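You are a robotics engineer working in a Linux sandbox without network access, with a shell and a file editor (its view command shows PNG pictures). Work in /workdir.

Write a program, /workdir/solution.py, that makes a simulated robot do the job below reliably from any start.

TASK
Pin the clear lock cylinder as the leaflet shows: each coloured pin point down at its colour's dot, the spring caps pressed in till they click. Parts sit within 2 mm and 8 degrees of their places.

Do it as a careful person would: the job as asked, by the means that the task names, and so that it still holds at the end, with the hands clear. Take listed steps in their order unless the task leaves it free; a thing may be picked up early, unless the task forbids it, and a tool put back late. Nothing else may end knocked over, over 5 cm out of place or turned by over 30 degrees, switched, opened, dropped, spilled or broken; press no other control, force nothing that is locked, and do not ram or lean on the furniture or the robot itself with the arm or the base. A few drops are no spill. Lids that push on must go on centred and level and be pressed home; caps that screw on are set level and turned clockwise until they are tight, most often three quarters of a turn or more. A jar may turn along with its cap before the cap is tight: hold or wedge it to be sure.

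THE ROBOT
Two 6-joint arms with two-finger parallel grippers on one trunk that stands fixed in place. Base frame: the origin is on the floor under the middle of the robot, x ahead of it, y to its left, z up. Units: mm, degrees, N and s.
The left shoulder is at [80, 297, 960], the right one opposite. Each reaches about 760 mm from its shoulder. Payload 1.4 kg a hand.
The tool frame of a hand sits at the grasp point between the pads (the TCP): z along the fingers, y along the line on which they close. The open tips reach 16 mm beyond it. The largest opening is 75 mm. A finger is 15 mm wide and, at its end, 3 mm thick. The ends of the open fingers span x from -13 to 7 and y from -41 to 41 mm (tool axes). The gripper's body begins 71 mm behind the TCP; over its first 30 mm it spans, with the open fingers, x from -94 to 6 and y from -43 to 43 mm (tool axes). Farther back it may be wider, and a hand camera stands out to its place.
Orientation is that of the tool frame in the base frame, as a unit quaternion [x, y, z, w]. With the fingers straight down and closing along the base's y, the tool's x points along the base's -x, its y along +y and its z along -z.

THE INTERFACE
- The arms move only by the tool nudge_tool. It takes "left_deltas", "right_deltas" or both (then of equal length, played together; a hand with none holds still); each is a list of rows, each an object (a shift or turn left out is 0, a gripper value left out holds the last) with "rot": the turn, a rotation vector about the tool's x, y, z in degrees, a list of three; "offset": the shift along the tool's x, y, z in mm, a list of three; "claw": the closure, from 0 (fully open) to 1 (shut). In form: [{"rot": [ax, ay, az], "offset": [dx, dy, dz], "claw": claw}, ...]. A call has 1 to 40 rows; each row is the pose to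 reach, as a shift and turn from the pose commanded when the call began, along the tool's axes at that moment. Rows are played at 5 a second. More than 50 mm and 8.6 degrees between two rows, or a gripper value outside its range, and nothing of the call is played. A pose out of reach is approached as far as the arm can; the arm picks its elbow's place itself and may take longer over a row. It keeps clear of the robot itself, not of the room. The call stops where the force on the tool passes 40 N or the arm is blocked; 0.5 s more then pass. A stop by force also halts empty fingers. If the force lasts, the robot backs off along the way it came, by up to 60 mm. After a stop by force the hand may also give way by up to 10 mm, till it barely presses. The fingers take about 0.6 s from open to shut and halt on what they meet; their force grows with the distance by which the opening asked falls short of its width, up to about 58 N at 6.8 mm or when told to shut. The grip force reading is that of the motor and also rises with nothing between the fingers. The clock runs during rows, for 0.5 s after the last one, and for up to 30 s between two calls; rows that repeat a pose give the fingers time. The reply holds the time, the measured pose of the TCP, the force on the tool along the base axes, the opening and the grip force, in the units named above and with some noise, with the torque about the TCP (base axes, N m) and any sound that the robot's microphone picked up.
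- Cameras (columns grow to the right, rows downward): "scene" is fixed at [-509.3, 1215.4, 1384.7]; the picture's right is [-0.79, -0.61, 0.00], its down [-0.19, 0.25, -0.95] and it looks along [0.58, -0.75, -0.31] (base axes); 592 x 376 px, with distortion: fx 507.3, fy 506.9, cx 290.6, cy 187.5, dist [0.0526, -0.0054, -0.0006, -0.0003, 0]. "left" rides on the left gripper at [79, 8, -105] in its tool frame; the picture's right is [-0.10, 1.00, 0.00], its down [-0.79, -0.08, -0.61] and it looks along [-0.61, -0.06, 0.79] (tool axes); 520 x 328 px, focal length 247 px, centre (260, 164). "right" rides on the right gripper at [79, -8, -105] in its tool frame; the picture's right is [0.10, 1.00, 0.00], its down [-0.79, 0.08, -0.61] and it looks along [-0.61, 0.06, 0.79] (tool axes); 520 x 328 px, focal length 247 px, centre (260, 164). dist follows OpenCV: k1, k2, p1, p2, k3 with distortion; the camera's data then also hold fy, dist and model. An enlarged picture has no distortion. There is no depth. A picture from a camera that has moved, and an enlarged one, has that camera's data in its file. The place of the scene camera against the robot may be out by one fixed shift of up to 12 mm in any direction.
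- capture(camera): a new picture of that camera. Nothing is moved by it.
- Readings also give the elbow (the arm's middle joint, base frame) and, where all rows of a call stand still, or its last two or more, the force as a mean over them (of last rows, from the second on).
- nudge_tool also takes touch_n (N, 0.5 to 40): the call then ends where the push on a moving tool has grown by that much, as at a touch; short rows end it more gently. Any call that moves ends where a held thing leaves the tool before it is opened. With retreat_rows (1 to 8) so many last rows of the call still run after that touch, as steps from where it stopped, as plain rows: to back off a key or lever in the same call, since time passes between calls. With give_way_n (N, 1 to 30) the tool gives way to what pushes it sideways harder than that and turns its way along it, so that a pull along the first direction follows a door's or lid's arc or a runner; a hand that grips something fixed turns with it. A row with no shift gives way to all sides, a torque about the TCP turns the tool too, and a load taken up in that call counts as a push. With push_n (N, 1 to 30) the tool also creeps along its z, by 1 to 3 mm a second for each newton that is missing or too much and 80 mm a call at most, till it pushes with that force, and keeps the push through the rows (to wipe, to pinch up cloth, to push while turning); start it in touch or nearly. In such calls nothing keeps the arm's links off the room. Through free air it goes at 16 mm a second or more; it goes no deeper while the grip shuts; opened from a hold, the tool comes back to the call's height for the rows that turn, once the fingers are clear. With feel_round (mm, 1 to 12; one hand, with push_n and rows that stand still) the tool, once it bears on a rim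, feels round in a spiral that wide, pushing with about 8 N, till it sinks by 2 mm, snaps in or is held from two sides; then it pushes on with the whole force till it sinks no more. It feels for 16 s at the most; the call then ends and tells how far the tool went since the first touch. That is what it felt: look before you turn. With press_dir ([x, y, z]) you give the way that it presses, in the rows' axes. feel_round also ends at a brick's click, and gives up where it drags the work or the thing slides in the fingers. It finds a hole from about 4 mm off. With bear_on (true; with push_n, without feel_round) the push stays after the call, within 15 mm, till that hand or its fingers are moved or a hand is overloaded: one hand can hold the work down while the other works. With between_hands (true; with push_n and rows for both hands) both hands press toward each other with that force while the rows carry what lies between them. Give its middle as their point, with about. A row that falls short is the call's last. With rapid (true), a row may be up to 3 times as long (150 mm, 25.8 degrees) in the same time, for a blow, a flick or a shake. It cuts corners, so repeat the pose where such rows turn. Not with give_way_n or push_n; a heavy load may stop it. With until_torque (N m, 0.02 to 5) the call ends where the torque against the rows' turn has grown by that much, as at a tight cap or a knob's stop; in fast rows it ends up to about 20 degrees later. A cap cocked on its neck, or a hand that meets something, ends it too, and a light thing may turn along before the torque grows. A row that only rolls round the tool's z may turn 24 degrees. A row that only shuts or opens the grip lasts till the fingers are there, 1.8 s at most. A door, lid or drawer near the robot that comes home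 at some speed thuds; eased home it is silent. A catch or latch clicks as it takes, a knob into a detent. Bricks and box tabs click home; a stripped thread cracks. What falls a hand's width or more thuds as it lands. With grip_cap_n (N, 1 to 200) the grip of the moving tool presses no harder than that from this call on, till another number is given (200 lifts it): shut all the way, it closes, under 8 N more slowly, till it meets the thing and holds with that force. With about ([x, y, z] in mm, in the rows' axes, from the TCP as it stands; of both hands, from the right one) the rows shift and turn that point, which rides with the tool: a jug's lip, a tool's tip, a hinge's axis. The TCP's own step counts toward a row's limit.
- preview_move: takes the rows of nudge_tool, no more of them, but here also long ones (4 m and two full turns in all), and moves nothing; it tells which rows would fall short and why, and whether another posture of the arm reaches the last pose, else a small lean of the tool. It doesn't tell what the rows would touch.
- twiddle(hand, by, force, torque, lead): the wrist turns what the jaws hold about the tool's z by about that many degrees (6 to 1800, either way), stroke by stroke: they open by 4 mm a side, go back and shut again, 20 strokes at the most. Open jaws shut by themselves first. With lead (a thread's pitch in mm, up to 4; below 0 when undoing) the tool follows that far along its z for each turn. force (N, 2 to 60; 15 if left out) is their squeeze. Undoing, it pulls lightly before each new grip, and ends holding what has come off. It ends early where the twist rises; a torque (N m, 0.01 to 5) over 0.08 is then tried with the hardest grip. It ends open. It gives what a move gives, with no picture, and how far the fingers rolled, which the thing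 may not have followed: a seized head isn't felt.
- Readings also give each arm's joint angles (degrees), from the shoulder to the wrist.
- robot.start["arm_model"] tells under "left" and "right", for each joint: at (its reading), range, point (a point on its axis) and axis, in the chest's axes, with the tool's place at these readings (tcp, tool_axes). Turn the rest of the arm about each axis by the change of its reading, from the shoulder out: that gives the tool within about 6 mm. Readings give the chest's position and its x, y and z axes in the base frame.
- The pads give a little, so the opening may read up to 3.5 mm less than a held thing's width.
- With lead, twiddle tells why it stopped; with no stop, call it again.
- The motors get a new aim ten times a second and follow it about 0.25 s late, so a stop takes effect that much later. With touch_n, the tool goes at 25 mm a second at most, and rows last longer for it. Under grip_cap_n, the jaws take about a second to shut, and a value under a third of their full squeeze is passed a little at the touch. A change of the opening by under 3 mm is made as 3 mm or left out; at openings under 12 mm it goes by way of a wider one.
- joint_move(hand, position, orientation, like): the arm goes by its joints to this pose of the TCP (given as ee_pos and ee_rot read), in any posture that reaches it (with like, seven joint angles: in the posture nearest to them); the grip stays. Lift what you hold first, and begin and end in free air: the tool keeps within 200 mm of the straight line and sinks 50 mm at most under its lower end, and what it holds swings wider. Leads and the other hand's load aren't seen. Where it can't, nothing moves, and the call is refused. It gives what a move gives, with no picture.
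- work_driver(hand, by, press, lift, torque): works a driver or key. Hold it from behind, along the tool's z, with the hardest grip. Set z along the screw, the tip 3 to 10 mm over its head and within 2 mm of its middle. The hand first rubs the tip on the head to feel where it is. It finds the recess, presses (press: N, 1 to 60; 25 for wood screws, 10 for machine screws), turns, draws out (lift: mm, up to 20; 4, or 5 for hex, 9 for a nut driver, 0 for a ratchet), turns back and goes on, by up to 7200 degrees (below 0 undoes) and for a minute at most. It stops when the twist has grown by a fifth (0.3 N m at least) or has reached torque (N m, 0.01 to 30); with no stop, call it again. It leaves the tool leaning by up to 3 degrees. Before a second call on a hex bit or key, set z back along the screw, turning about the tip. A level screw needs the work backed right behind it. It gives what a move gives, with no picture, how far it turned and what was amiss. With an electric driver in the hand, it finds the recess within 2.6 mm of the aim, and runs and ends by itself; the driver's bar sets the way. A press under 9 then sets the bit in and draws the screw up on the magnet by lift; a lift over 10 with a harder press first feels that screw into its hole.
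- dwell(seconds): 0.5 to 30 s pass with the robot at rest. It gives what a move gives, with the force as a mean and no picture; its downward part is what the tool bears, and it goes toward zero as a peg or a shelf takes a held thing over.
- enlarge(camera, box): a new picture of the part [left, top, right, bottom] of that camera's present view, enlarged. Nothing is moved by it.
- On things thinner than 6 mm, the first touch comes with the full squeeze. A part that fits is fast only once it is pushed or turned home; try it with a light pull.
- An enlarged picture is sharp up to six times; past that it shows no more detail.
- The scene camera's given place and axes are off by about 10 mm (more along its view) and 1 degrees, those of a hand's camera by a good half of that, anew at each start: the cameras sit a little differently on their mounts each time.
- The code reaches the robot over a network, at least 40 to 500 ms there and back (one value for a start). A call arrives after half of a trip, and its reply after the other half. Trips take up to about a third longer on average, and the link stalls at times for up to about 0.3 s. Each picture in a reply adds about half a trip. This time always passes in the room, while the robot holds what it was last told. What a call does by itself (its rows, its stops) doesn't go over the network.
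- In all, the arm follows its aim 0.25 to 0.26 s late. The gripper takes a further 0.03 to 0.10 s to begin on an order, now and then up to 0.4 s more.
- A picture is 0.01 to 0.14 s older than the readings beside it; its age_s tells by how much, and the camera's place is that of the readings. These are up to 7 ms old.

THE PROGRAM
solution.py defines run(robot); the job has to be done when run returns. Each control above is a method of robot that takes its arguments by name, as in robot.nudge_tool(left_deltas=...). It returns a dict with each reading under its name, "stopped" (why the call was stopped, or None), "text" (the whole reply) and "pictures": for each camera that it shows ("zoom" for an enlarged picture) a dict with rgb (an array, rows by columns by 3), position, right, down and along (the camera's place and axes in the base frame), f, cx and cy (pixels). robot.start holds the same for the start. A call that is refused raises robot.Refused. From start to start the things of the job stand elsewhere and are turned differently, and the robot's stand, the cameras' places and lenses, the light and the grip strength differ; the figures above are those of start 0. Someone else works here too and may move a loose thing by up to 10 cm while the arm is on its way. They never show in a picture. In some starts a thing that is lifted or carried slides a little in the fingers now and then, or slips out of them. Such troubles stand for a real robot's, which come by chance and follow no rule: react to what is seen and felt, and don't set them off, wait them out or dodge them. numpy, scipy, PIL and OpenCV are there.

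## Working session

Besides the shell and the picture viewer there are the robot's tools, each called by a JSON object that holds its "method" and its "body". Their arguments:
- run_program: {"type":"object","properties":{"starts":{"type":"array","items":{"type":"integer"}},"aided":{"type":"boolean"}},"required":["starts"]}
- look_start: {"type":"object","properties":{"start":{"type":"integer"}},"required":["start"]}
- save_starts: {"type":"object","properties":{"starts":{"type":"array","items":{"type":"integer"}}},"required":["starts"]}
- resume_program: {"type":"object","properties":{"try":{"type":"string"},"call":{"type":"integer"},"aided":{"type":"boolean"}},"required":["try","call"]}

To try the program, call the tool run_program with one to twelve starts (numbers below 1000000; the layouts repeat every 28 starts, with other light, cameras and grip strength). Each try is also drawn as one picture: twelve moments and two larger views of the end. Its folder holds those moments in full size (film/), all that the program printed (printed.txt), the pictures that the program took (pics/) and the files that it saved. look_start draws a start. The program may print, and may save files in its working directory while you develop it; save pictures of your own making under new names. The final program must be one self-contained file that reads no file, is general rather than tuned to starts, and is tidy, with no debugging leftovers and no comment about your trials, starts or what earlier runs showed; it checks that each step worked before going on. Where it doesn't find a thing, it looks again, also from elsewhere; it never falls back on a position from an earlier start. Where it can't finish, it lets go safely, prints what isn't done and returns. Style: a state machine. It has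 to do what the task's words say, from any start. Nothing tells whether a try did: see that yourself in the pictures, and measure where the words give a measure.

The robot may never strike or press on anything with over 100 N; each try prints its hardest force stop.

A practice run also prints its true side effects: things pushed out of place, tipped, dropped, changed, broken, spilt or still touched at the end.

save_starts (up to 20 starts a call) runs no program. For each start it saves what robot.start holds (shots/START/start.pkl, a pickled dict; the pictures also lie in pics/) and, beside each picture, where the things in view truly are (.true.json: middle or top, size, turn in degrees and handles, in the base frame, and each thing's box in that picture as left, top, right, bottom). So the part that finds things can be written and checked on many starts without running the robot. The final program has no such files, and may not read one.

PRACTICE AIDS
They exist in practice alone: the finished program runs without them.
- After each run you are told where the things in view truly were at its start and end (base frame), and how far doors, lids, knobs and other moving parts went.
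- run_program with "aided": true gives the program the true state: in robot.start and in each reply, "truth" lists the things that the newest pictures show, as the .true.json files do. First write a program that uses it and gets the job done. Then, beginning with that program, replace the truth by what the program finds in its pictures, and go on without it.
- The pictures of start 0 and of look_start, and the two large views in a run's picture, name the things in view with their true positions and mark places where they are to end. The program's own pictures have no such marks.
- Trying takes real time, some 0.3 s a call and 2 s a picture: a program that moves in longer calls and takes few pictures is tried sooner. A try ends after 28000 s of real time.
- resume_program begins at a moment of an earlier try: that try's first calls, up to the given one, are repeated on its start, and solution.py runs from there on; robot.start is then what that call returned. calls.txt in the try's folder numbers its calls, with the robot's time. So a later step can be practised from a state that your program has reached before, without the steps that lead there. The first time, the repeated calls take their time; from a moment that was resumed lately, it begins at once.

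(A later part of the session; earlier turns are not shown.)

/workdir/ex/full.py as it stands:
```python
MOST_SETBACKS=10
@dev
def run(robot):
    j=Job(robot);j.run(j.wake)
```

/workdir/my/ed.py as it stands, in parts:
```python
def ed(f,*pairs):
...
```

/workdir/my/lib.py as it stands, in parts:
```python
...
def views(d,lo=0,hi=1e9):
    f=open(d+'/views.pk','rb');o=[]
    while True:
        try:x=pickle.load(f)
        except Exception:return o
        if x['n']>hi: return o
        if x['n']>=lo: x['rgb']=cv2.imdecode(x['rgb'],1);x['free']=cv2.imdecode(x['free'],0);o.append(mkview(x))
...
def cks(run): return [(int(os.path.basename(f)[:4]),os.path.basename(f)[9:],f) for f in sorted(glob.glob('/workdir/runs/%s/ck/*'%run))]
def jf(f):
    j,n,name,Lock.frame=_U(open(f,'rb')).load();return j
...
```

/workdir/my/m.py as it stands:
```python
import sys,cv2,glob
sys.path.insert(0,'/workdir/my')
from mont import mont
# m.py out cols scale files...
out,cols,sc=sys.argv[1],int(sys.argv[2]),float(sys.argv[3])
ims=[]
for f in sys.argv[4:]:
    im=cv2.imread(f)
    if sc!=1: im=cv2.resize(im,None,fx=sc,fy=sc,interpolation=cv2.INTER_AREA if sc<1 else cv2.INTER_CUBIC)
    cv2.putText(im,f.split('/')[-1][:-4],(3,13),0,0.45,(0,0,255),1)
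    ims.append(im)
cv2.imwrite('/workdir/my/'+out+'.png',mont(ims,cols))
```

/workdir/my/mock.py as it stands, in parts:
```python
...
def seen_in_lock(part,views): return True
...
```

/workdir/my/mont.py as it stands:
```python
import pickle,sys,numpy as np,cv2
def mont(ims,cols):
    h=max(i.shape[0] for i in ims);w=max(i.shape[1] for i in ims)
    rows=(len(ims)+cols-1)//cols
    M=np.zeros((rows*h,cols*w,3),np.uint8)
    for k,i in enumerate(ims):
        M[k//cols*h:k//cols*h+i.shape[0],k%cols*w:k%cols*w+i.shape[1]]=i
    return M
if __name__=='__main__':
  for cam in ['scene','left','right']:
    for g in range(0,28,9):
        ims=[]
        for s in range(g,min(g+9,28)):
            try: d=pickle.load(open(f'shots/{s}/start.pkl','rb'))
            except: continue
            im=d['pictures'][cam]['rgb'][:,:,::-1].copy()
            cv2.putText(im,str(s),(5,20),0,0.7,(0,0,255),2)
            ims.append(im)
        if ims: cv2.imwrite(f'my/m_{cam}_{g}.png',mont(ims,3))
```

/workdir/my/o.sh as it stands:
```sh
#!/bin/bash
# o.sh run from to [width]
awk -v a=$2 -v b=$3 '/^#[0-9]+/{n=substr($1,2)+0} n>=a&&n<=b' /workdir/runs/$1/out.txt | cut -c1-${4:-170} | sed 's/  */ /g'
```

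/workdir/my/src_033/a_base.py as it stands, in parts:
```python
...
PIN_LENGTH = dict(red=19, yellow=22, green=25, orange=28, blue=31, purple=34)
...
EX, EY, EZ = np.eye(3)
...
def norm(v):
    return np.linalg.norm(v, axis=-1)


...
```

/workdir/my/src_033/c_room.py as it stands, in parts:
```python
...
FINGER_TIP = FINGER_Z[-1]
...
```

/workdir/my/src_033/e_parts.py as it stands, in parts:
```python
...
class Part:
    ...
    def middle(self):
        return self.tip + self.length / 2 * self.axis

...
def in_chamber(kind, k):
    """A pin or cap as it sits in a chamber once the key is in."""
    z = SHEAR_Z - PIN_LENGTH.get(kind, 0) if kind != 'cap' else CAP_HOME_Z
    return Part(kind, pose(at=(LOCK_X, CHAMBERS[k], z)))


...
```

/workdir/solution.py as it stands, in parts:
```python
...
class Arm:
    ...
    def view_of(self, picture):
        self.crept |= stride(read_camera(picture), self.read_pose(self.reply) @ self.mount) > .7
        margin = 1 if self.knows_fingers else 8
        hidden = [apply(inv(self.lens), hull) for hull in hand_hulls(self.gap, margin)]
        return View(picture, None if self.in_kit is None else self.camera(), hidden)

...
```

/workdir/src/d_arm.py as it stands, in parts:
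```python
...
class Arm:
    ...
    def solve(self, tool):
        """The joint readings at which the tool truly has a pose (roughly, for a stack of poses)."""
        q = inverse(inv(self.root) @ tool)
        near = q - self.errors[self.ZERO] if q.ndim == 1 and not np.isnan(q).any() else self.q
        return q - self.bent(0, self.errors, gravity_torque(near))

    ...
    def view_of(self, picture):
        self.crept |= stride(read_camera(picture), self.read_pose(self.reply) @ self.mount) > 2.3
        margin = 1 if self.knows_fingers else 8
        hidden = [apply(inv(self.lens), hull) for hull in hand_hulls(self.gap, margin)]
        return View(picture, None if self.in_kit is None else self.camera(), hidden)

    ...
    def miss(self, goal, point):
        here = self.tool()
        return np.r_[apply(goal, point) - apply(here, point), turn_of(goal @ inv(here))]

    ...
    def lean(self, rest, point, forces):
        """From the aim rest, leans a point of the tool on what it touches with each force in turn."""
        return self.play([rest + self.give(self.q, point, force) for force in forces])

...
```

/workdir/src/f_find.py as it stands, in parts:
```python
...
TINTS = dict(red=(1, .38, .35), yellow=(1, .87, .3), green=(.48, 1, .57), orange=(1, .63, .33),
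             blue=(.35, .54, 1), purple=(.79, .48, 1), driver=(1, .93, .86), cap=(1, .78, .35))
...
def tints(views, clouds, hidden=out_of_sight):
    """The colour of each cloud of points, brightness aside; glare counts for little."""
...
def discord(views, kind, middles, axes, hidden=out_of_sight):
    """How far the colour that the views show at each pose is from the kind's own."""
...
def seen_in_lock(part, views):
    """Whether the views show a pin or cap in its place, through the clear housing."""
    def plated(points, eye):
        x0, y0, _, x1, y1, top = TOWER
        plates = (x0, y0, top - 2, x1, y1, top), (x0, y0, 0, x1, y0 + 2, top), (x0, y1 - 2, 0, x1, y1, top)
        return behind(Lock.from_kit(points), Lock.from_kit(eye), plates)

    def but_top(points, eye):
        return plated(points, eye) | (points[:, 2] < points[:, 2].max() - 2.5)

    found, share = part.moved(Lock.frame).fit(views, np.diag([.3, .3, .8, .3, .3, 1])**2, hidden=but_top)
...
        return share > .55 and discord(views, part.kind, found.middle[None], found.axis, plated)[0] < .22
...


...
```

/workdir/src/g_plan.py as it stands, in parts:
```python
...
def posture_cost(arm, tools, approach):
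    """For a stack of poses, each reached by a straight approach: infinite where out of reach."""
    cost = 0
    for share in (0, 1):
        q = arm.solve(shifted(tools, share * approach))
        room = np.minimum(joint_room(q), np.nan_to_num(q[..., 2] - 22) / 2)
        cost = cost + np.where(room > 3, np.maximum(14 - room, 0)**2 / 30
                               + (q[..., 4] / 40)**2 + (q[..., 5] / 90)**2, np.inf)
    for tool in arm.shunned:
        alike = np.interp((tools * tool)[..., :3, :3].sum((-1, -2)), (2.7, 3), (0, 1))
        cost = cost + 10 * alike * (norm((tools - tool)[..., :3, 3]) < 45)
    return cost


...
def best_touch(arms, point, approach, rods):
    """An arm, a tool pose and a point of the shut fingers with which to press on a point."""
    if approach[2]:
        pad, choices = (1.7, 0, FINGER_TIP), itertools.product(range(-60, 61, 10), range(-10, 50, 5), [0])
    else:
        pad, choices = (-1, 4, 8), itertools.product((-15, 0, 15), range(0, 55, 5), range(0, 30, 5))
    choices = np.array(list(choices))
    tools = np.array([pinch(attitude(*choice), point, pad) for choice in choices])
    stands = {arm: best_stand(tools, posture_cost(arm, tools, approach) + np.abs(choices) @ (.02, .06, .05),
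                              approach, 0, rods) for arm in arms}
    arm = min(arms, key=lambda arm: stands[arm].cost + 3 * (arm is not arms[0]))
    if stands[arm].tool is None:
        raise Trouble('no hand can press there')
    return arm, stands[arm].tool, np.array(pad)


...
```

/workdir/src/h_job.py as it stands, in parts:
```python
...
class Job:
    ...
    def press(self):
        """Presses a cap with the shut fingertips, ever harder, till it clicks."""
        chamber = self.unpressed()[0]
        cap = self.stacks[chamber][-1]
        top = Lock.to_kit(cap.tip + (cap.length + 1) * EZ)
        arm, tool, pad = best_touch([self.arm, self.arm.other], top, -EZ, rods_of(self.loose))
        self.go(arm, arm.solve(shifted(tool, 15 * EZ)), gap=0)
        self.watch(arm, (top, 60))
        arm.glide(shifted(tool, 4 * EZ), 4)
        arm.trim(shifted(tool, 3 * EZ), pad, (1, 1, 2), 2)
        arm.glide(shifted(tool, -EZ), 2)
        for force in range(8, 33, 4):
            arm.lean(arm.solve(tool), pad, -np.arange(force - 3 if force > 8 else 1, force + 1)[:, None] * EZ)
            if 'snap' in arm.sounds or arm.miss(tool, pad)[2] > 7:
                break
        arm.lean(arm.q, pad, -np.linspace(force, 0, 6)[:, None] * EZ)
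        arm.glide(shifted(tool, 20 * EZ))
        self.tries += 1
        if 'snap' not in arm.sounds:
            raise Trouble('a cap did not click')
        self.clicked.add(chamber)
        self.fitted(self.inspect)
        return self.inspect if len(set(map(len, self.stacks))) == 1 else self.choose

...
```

```bash
cd /workdir && cat > my/t.py <<'EOF'
exec(open('/workdir/my/ed.py').read())
ed('d_arm.py',"@ self.mount) > .7","@ self.mount) > 2.3")
ed('f_find.py',
"""    return share > .55 and discord(views, part.kind, found.middle[None], found.axis, plated)[0] < .22
""","""    if part.kind not in PIN_LENGTH:
        return share > .55 and discord(views, part.kind, found.middle[None], found.axis, plated)[0] < .22
    patch = found.tip + found.length * EZ + np.random.default_rng(0).uniform(-1, 1, (30, 3)) * (3, 1, 0)
    on, beside = (np.log(tints(views, np.array([patch - far * EY, patch + far * EY]), plated)) for far in (2, 9))
    hue = np.log(TINTS[part.kind]) - np.log(TINTS[part.kind]).mean()
    return share > .3 and (on - beside).mean(0) @ hue > .25 * hue @ hue
""")
EOF
python3 my/t.py; my/o.sh 034_start3 1085 1106 150; my/o.sh 034_start3 945 965 170;  my/o.sh 034_start3 250 262 170; grep "#1008 STOP" runs/034_start18/out.txt; my/o.sh 034_start18 1000 1008 200 | grep PLAN
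```

```text
#1085 glide tip [ -4.3 51. 112.2] [ 0.5 -0.4] F [-0.6, 1.0, 0.7] gap 14.2
#1086 grip pad [ -1.3 51.7 147.8] F [-1.4, 1.8, 1.1] gap 26.3
#1087 glide pad [ -2.7 50.4 167. ] miss [-0.7 -0.4 4.9 0. 0.2 -0.2] F [1.4, -1.7, -1.1] gap 26.3
#1087 == press t=1821
#1088 grip pad [ -2.7 50.9 165.4] F [-0.2, 0.3, -1.3] gap 0.0
#1091 loc left OK 0.83 [-0.1 -0.5 0.3] lock [-0.1 -0.2 -0. ]
#1092 glide pad [ -2.8 53. 151.1] miss [-3.4 -3.5 -1.3 -0.1 0. -0.4] F [1.7, -2.0, 0.3] gap 0.0
#1098 trim pad [ -3.6 50.9 149.2] miss [-2.5 -1.4 -0.4 0.2 0.1 -0.1] F [1.1, -1.5, 1.9] gap 0.0
#1099 glide pad [ -0.8 50.3 149.4] miss [-5.3 -0.8 -4.7 0.6 1. -0.5] F [1.0, -0.8, 0.1] gap 0.0
#1100 lean pad [ -0.4 49.9 150.2] F [0.4, -0.2, 7.7] gap 0.0
#1101 lean pad [ 2.5 48.5 150. ] F [0.3, -0.1, 11.9] gap 0.0
#1102 STOP stopped in row 3 (left hand): the force on the tool passed its limit at 40 N (the readings are from after the stop); the commanded pose is 
#1102 heard: snap
#1103 lean pad [ 7.9 57.9 142. ] F [-0.1, -0.3, 0.5] gap 0.0
#1104 lean pad [ 8.8 57.1 141.2] F [1.6, -1.6, 0.3] gap 0.0
#1105 glide pad [ -3.1 53.9 167.6] miss [-3.1 -4.4 -1.8 0. 0.1 -0.7] F [3.7, -3.2, 0.3] gap 0.0
#1105 == choose t=1852
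#1105 PLAN cap(-147.3,133.1,18.1 h24 t84) right mat None cost 20.04 6 4.26 w 10.2 20.2 z [ 1. 0. -0.] [41. 57. 69. 55. -9. 19.]
#1105 == approach t=1852
#945 lean pad [ -5.8 30.8 148.3] F [1.7, 0.7, 9.5] gap 0.0
#946 lean pad [ -5.7 30.8 148.2] F [-2.9, -0.4, 12.1] gap 0.0
#947 heard: snap
#947 lean pad [ -5.1 30.7 148.6] F [0.7, -0.7, 15.6] gap 0.0
#948 lean pad [ -5.7 30.4 146.7] F [-0.8, -0.4, 2.9] gap 0.0
#949 glide pad [ -7.1 30.2 160. ] miss [ 1.9 0.8 6. 0.5 -0.6 -0. ] F [-3.5, -1.6, -1.0] gap 0.0
#949 == choose t=1600
#949 PLAN cap(-158.3,24.5,17.2 h-3 t76) right mat None cost 16.18 6 0.3 w 10.2 20.2 z [ 1. 0. -0.] [ 23. 33. 115. 19. 5. 28.]
#949 == approach t=1600
#955 loc right OK 0.9 [-0.1 -0.3 -0.1] lock [-0.3 0. -0. ]
#955 fit 0.79 (0.79 1) cap(-159.3,26.1,17.0 h0 t76) d [-1. 1.5 -0.2] [-0.1 3.1 -0. ]
#955 discord [0.]
#955 == grasp t=1610
#956 glide pad [-170.9 22.7 38.7] miss [ 1.3 -0.5 1.3 -0.2 -0.2 0.2] F [-0.8, -0.2, 1.1] gap 20.0
#956 trim pad [-170.9 22.7 38.7] miss [ 1.3 -0.5 1.3 -0.2 -0.2 0.2] F [-0.8, -0.2, 1.1] gap 20.0
#957 glide pad [-169.6 25.8 15. ] miss [-0.2 0.2 1.4 -0.1 -0.3 0. ] F [-0.2, -0.8, 1.8] gap 20.0
#959 trim pad [-168.9 26.3 17. ] miss [-0.8 -0.3 -0.7 0. -0.6 0.2] F [-0.8, -1.4, -0.6] gap 20.0
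#960 glide pad [-169. 25.9 15.2] miss [-0.8 0.1 0.3 0.1 0.1 0.2] F [2.5, 0.4, -1.3] gap 20.0
#961 grip pad [-169.1 26. 15.1] F [1.7, 0.1, 0.2] gap 9.5
#962 STOP stopped in row 8 (right hand): the held thing left the tool; the commanded pose is now the measured one []
Setback: the cap slipped out of the fingers
#963 == recover t=1625
#964 == survey t=1627
#250 loc right OK 0.94 [ 0.4 0.2 -0.2] lock [ 0.1 -0.1 -0. ]
#250 SELECT {'core': 1, 'key': 1, 'driver': 6, 'cap': 6, 'red': 1, 'yellow': 1, 'green': 1, 'orange': 1, 'blue': 1, 'purple': 1} 0.2 cap67 cap60 key60 cap56 yel53 pur51 b
#250 LOOSE {} cap(-122.0,75.9,30.6 h-70 t0) cap(-121.8,-50.2,30.7 h-89 t0) cap(-121.9,-92.2,30.7 h-64 t0) key(82.7,-181.6,44.4 [-0.1 -0.2 0.1]) yellow(-133.2,258.8,22.2 
#250 == read_dots t=344
#253 loc right OK 0.93 [0.6 0.2 0.9] lock [-0.1 -0.2 -0.1]
#253 dots (('green', 'purple', 'orange', 'red', 'yellow', 'blue'), np.float64(0.5106555768121965))
#253 ('green', 'purple', 'orange', 'red', 'yellow', 'blue')
#253 == rescue t=380
#253 PLAN cap(-141.1,27.0,41.0 h29 t22) right hole 9 cost 0.0 0.0 0.0 w 16 26 z [ 0.42 0. -0.91] [26. 46. 82. 53. 1. 1.]
#253 == approach t=380
#259 loc right OK 0.92 [-0.2 0. -0.1] lock [-0. -0.2 -0.1]
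#259 fit 0.24 (0.18 35) cap(-143.5,24.1,41.2 h44 t23) d [-2.4 -2.9 0.2] [0.4 6.2 0. ]
Setback: the cap is not where it was seen
#259 == recover t=388
#260 == survey t=397
#261 grip pad [-137.7 29.5 117.6] F [0.2, 0.1, -0.3] gap 0.0
#1008 STOP None ["left hand out of reach, approached as far as the arm can: row 28 (row 28: the arm would meet the robot's body; short by 4.0 mm and 3.0 degrees)"]
#1007 PLAN cap(-150.7,-65.1,18.2 h-133 t84) left hole 5 cost 3.72 2.2 1.5 w 16 26 z [ 0.98 0. -0.17] [-74. 59. 67. 37. 13. 58.]
```

```bash
cd /workdir && my/o.sh 034_start1 1785 1808 170; my/o.sh 034_start10 425 475 170 | grep "PLAN\|fit\|SELECT"| head -4;  grep "PLAN yellow" runs/034_start10/out.txt | cut -c1-60; my/o.sh 034_start22 775 860 170 | grep "PLAN\|fit\|SELECT" | head -4; grep "PLAN driver" runs/034_start22/out.txt | cut -c1-60; ls runs/034_start{10,22,3}/*FAIL*; python3 my/m.py a 3 1 runs/034_start{10,22,3}/*FAIL*
```

```text
#1793 loc left OK 1.0 [-0.1 -0.3 -0.1] lock [-0.4 -0.1 0. ]
#1793 fit 0.77 (0.77 1) driver(21.2,350.5,6.1 h84 t89) d [-0.2 0. 0.2] [-0.1 -0.2 -0. ]
#1793 discord [0.03]
#1793 == grasp t=1834
#1794 glide pad [ 10. 361.6 28.6] miss [ 3.7 -0.2 2.6 0.1 -0.5 -0.1] F [-2.4, -0.6, -0.1] gap 22.4
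#1795 trim pad [ 14.5 360.8 31.3] miss [-0.8 0.6 -0. 0.4 0.5 -0.1] F [-1.4, -0.3, 0.4] gap 22.4
#1796 glide pad [ 17.4 360. 8.7] miss [ 4.4 0.5 0. 0.3 -0.8 -0.3] F [-4.9, 0.2, 2.5] gap 22.4
#1802 trim pad [ 17.1 360.3 8.1] miss [ 4.8 0.2 0.6 0.1 -0.5 -0.2] F [-3.0, 0.5, 2.3] gap 22.4
#1803 glide pad [ 18. 359.9 8.8] miss [ 3.9 0.6 -1.8 0.1 -0.8 -0.1] F [-4.9, 0.3, 2.2] gap 22.4
#1804 grip pad [ 20.5 360. 9.2] F [-2.7, 0.6, 1.5] gap 10.0
#1805 glide tip [ 18.5 340.2 27.1] [ 5.8 57. ] F [-0.2, 0.9, -1.1] gap 10.0
#1805 == carry t=1850
#1806 STOP stopped in row 4 (left hand): the held thing left the tool; the commanded pose is now the measured one []
Setback: the driver slipped out of the fingers
#1807 == recover t=1852
#1808 == survey t=1854
#429 fit 0.55 (0.55 21) core(-4.8,31.6,58.4 [ 0.1 0.1 -0. ]) d [ 0. 0.2 -0.4] [ 0.1 0. -0.1]
#429 fit 0.69 (0.69 1) key(-5.3,-0.4,57.8 [ 0.1 -0.1 -0.2]) d [-0.4 0.7 -1. ] [ 0.1 -0.1 0.1]
#429 PLAN yellow(-139.0,251.0,22.1 h-162 t0) left hole 4 cost 5.09 3.2 0.01 w 12 22 z [ 0.26 0. -0.97] [ 2. 13. 138. 7. -3. 2.]
#433 fit 0.18 (0.06 23) yellow(-135.3,246.3,22.1 h-168 t0) d [ 3.7 -4.7 0. ] [ 0. 0. -0.]
#429 PLAN yellow(-139.0,251.0,22.1 h-162 t0) left hole 4 cos
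#591 PLAN yellow(-138.2,288.6,17.1 h-91 t89) left hole 4 cos
#784 fit 0.1 (0.02 23) driver(4.5,212.6,21.2 h-109 t0) d [6.4 7.6 0. ] [-0. 0. 0.]
#838 SELECT {'driver': 1} 0.33 dri46
#838 PLAN driver(111.1,200.1,21.1 h-103 t0) left hole 2 cost 8.82 7.6 0.01 w 12 22 z [ 0.57 0. -0.82] [-24. 64. 55. 26. -3. 1.]
#849 fit 0.72 (0.72 1) driver(110.9,200.1,21.3 h174 t0) d [-0.2 0.1 0.1] [-0.1 0. 0. ]
#705 PLAN driver(70.1,369.1,10.1 h-133 t0) left hole 0 cost 
#740 PLAN driver(34.1,320.9,21.2 h133 t0) left hole 1 cost 8
#773 PLAN driver(-2.0,205.0,21.1 h-105 t0) right hole 2 cost
#838 PLAN driver(111.1,200.1,21.1 h-103 t0) left hole 2 cost
#875 PLAN driver(83.2,185.0,21.1 h-53 t0) left hole 3 cost 8
#908 PLAN driver(25.1,185.0,21.1 h-61 t0) right hole 4 cost 
#945 PLAN driver(5.0,273.1,17.7 h-94 t108) left hole 5 cost 
#957 PLAN driver(5.0,273.1,17.2 h-95 t90) left hole 5 cost 1
runs/034_start10/d_433_pre_yellow_FAIL.jpg
runs/034_start22/d_784_pre_driver_FAIL.jpg
runs/034_start3/d_259_pre_cap_FAIL.jpg
```

View /workdir/my/a.png

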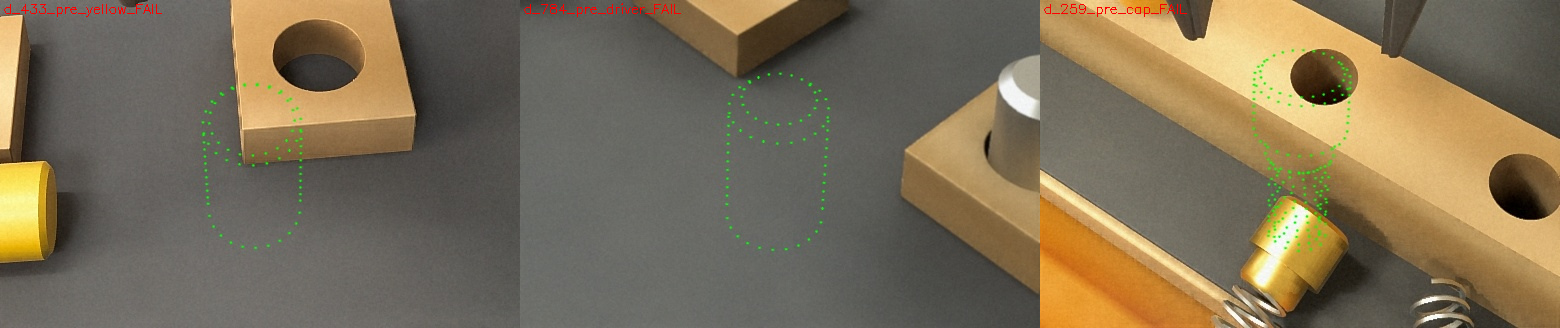

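```bash
cd /workdir && export OMP_NUM_THREADS=1 OPENBLAS_NUM_THREADS=1 && cat > my/t.py <<'EOF'
exec(open('/workdir/my/ed.py').read())
ed('g_plan.py',
"(1.7, 0, FINGER_TIP), itertools.product(range(-60, 61, 10), range(-10, 50, 5), [0])","(-1.5, 0, FINGER_TIP), itertools.product(range(-60, 61, 10), range(5, 50, 5), [0])",
"@ (.02, .06, .05)","@ (.02, .15, .05)",
"""                               + (q[..., 4] / 40)**2""","""                               + (q[..., 0] / 62)**8 + (q[..., 4] / 40)**2""")
ed('h_job.py',
"""            arm.lean(arm.solve(tool), pad, -np.arange(force - 3 if force > 8 else 1, force + 1)[:, None] * EZ)
            if 'snap' in arm.sounds or arm.miss(tool, pad)[2] > 7:
                break
""","""            centring = np.clip(.7 * arm.miss(tool, pad)[:3] * (1, 1, 0), -3, 3)
            growing = np.arange(force - 3 if force > 8 else 1, force + 1)[:, None]
            pressed = arm.lean(arm.solve(tool), pad, centring - growing * EZ)
            if not pressed or 'snap' in arm.sounds or norm(arm.miss(tool, pad)[:3] * (1, 1, .8)) > 6:
                break
""",
"-np.linspace(force, 0, 6)[:, None] * EZ)","-np.linspace(force * pressed, 0, 6)[:, None] * EZ)")
EOF
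python3 my/t.py; cat > my/t.py <<'EOF'
exec(open('/workdir/my/lib.py').read())
import re
for d in sorted(glob.glob('runs/03[24]_start*')):
    T=open(d+'/out.txt').read()
    N=[int(x) for x in re.findall(r'#(\d+) +inlock \w+ \S+ green',T)][:3];o=[]
    for n in N:
        V=[v for v in views(d,n-3,n) if v.f>300][-2:];c=[c for c in cks(d[5:]) if c[0]>=n][0];j=jf(c[2])
        o.append(''.join('01'[int(seen_in_lock(in_chamber(c,k),V))] for k,c in enumerate(j.dots)))
    n=[c for c in cks(d[5:]) if c[1]=='check_seat'][-1][0];c=[c for c in cks(d[5:]) if c[0]>n][0];j=jf(c[2]);V=views(d,n,c[0])[-2:]
    print(d,o,'empty',''.join('01'[int(seen_in_lock(in_chamber(c,k),V))] for k,c in enumerate(j.dots)))
EOF
python3 my/t.py; python3 my/mock.py 15; my/b.sh ex/full.py
```

```text
runs/032_start10 ['111111'] empty 000000
runs/032_start12 ['111111'] empty 000000
runs/032_start13 ['111111'] empty 000000
runs/032_start18 [] empty 000000
runs/032_start4 ['111111'] empty 000000
runs/032_start6 ['111111'] empty 000000
runs/034_start1 ['111111', '111111', '111111'] empty 000000
runs/034_start10 ['111111'] empty 000000
runs/034_start18 ['111111', '011111', '111111'] empty 000000
runs/034_start22 ['111111'] empty 000000
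runs/034_start3 ['111111', '011111'] empty 000000
runs/034_start4 ['111111'] empty 000000
15 18s [321] 6 cap(-164,122 h-15 t53):r5w16 | cap(-164,-110 h-4 t54):r6w16 | core(-105,-204 h-90 t90):r10w49
```

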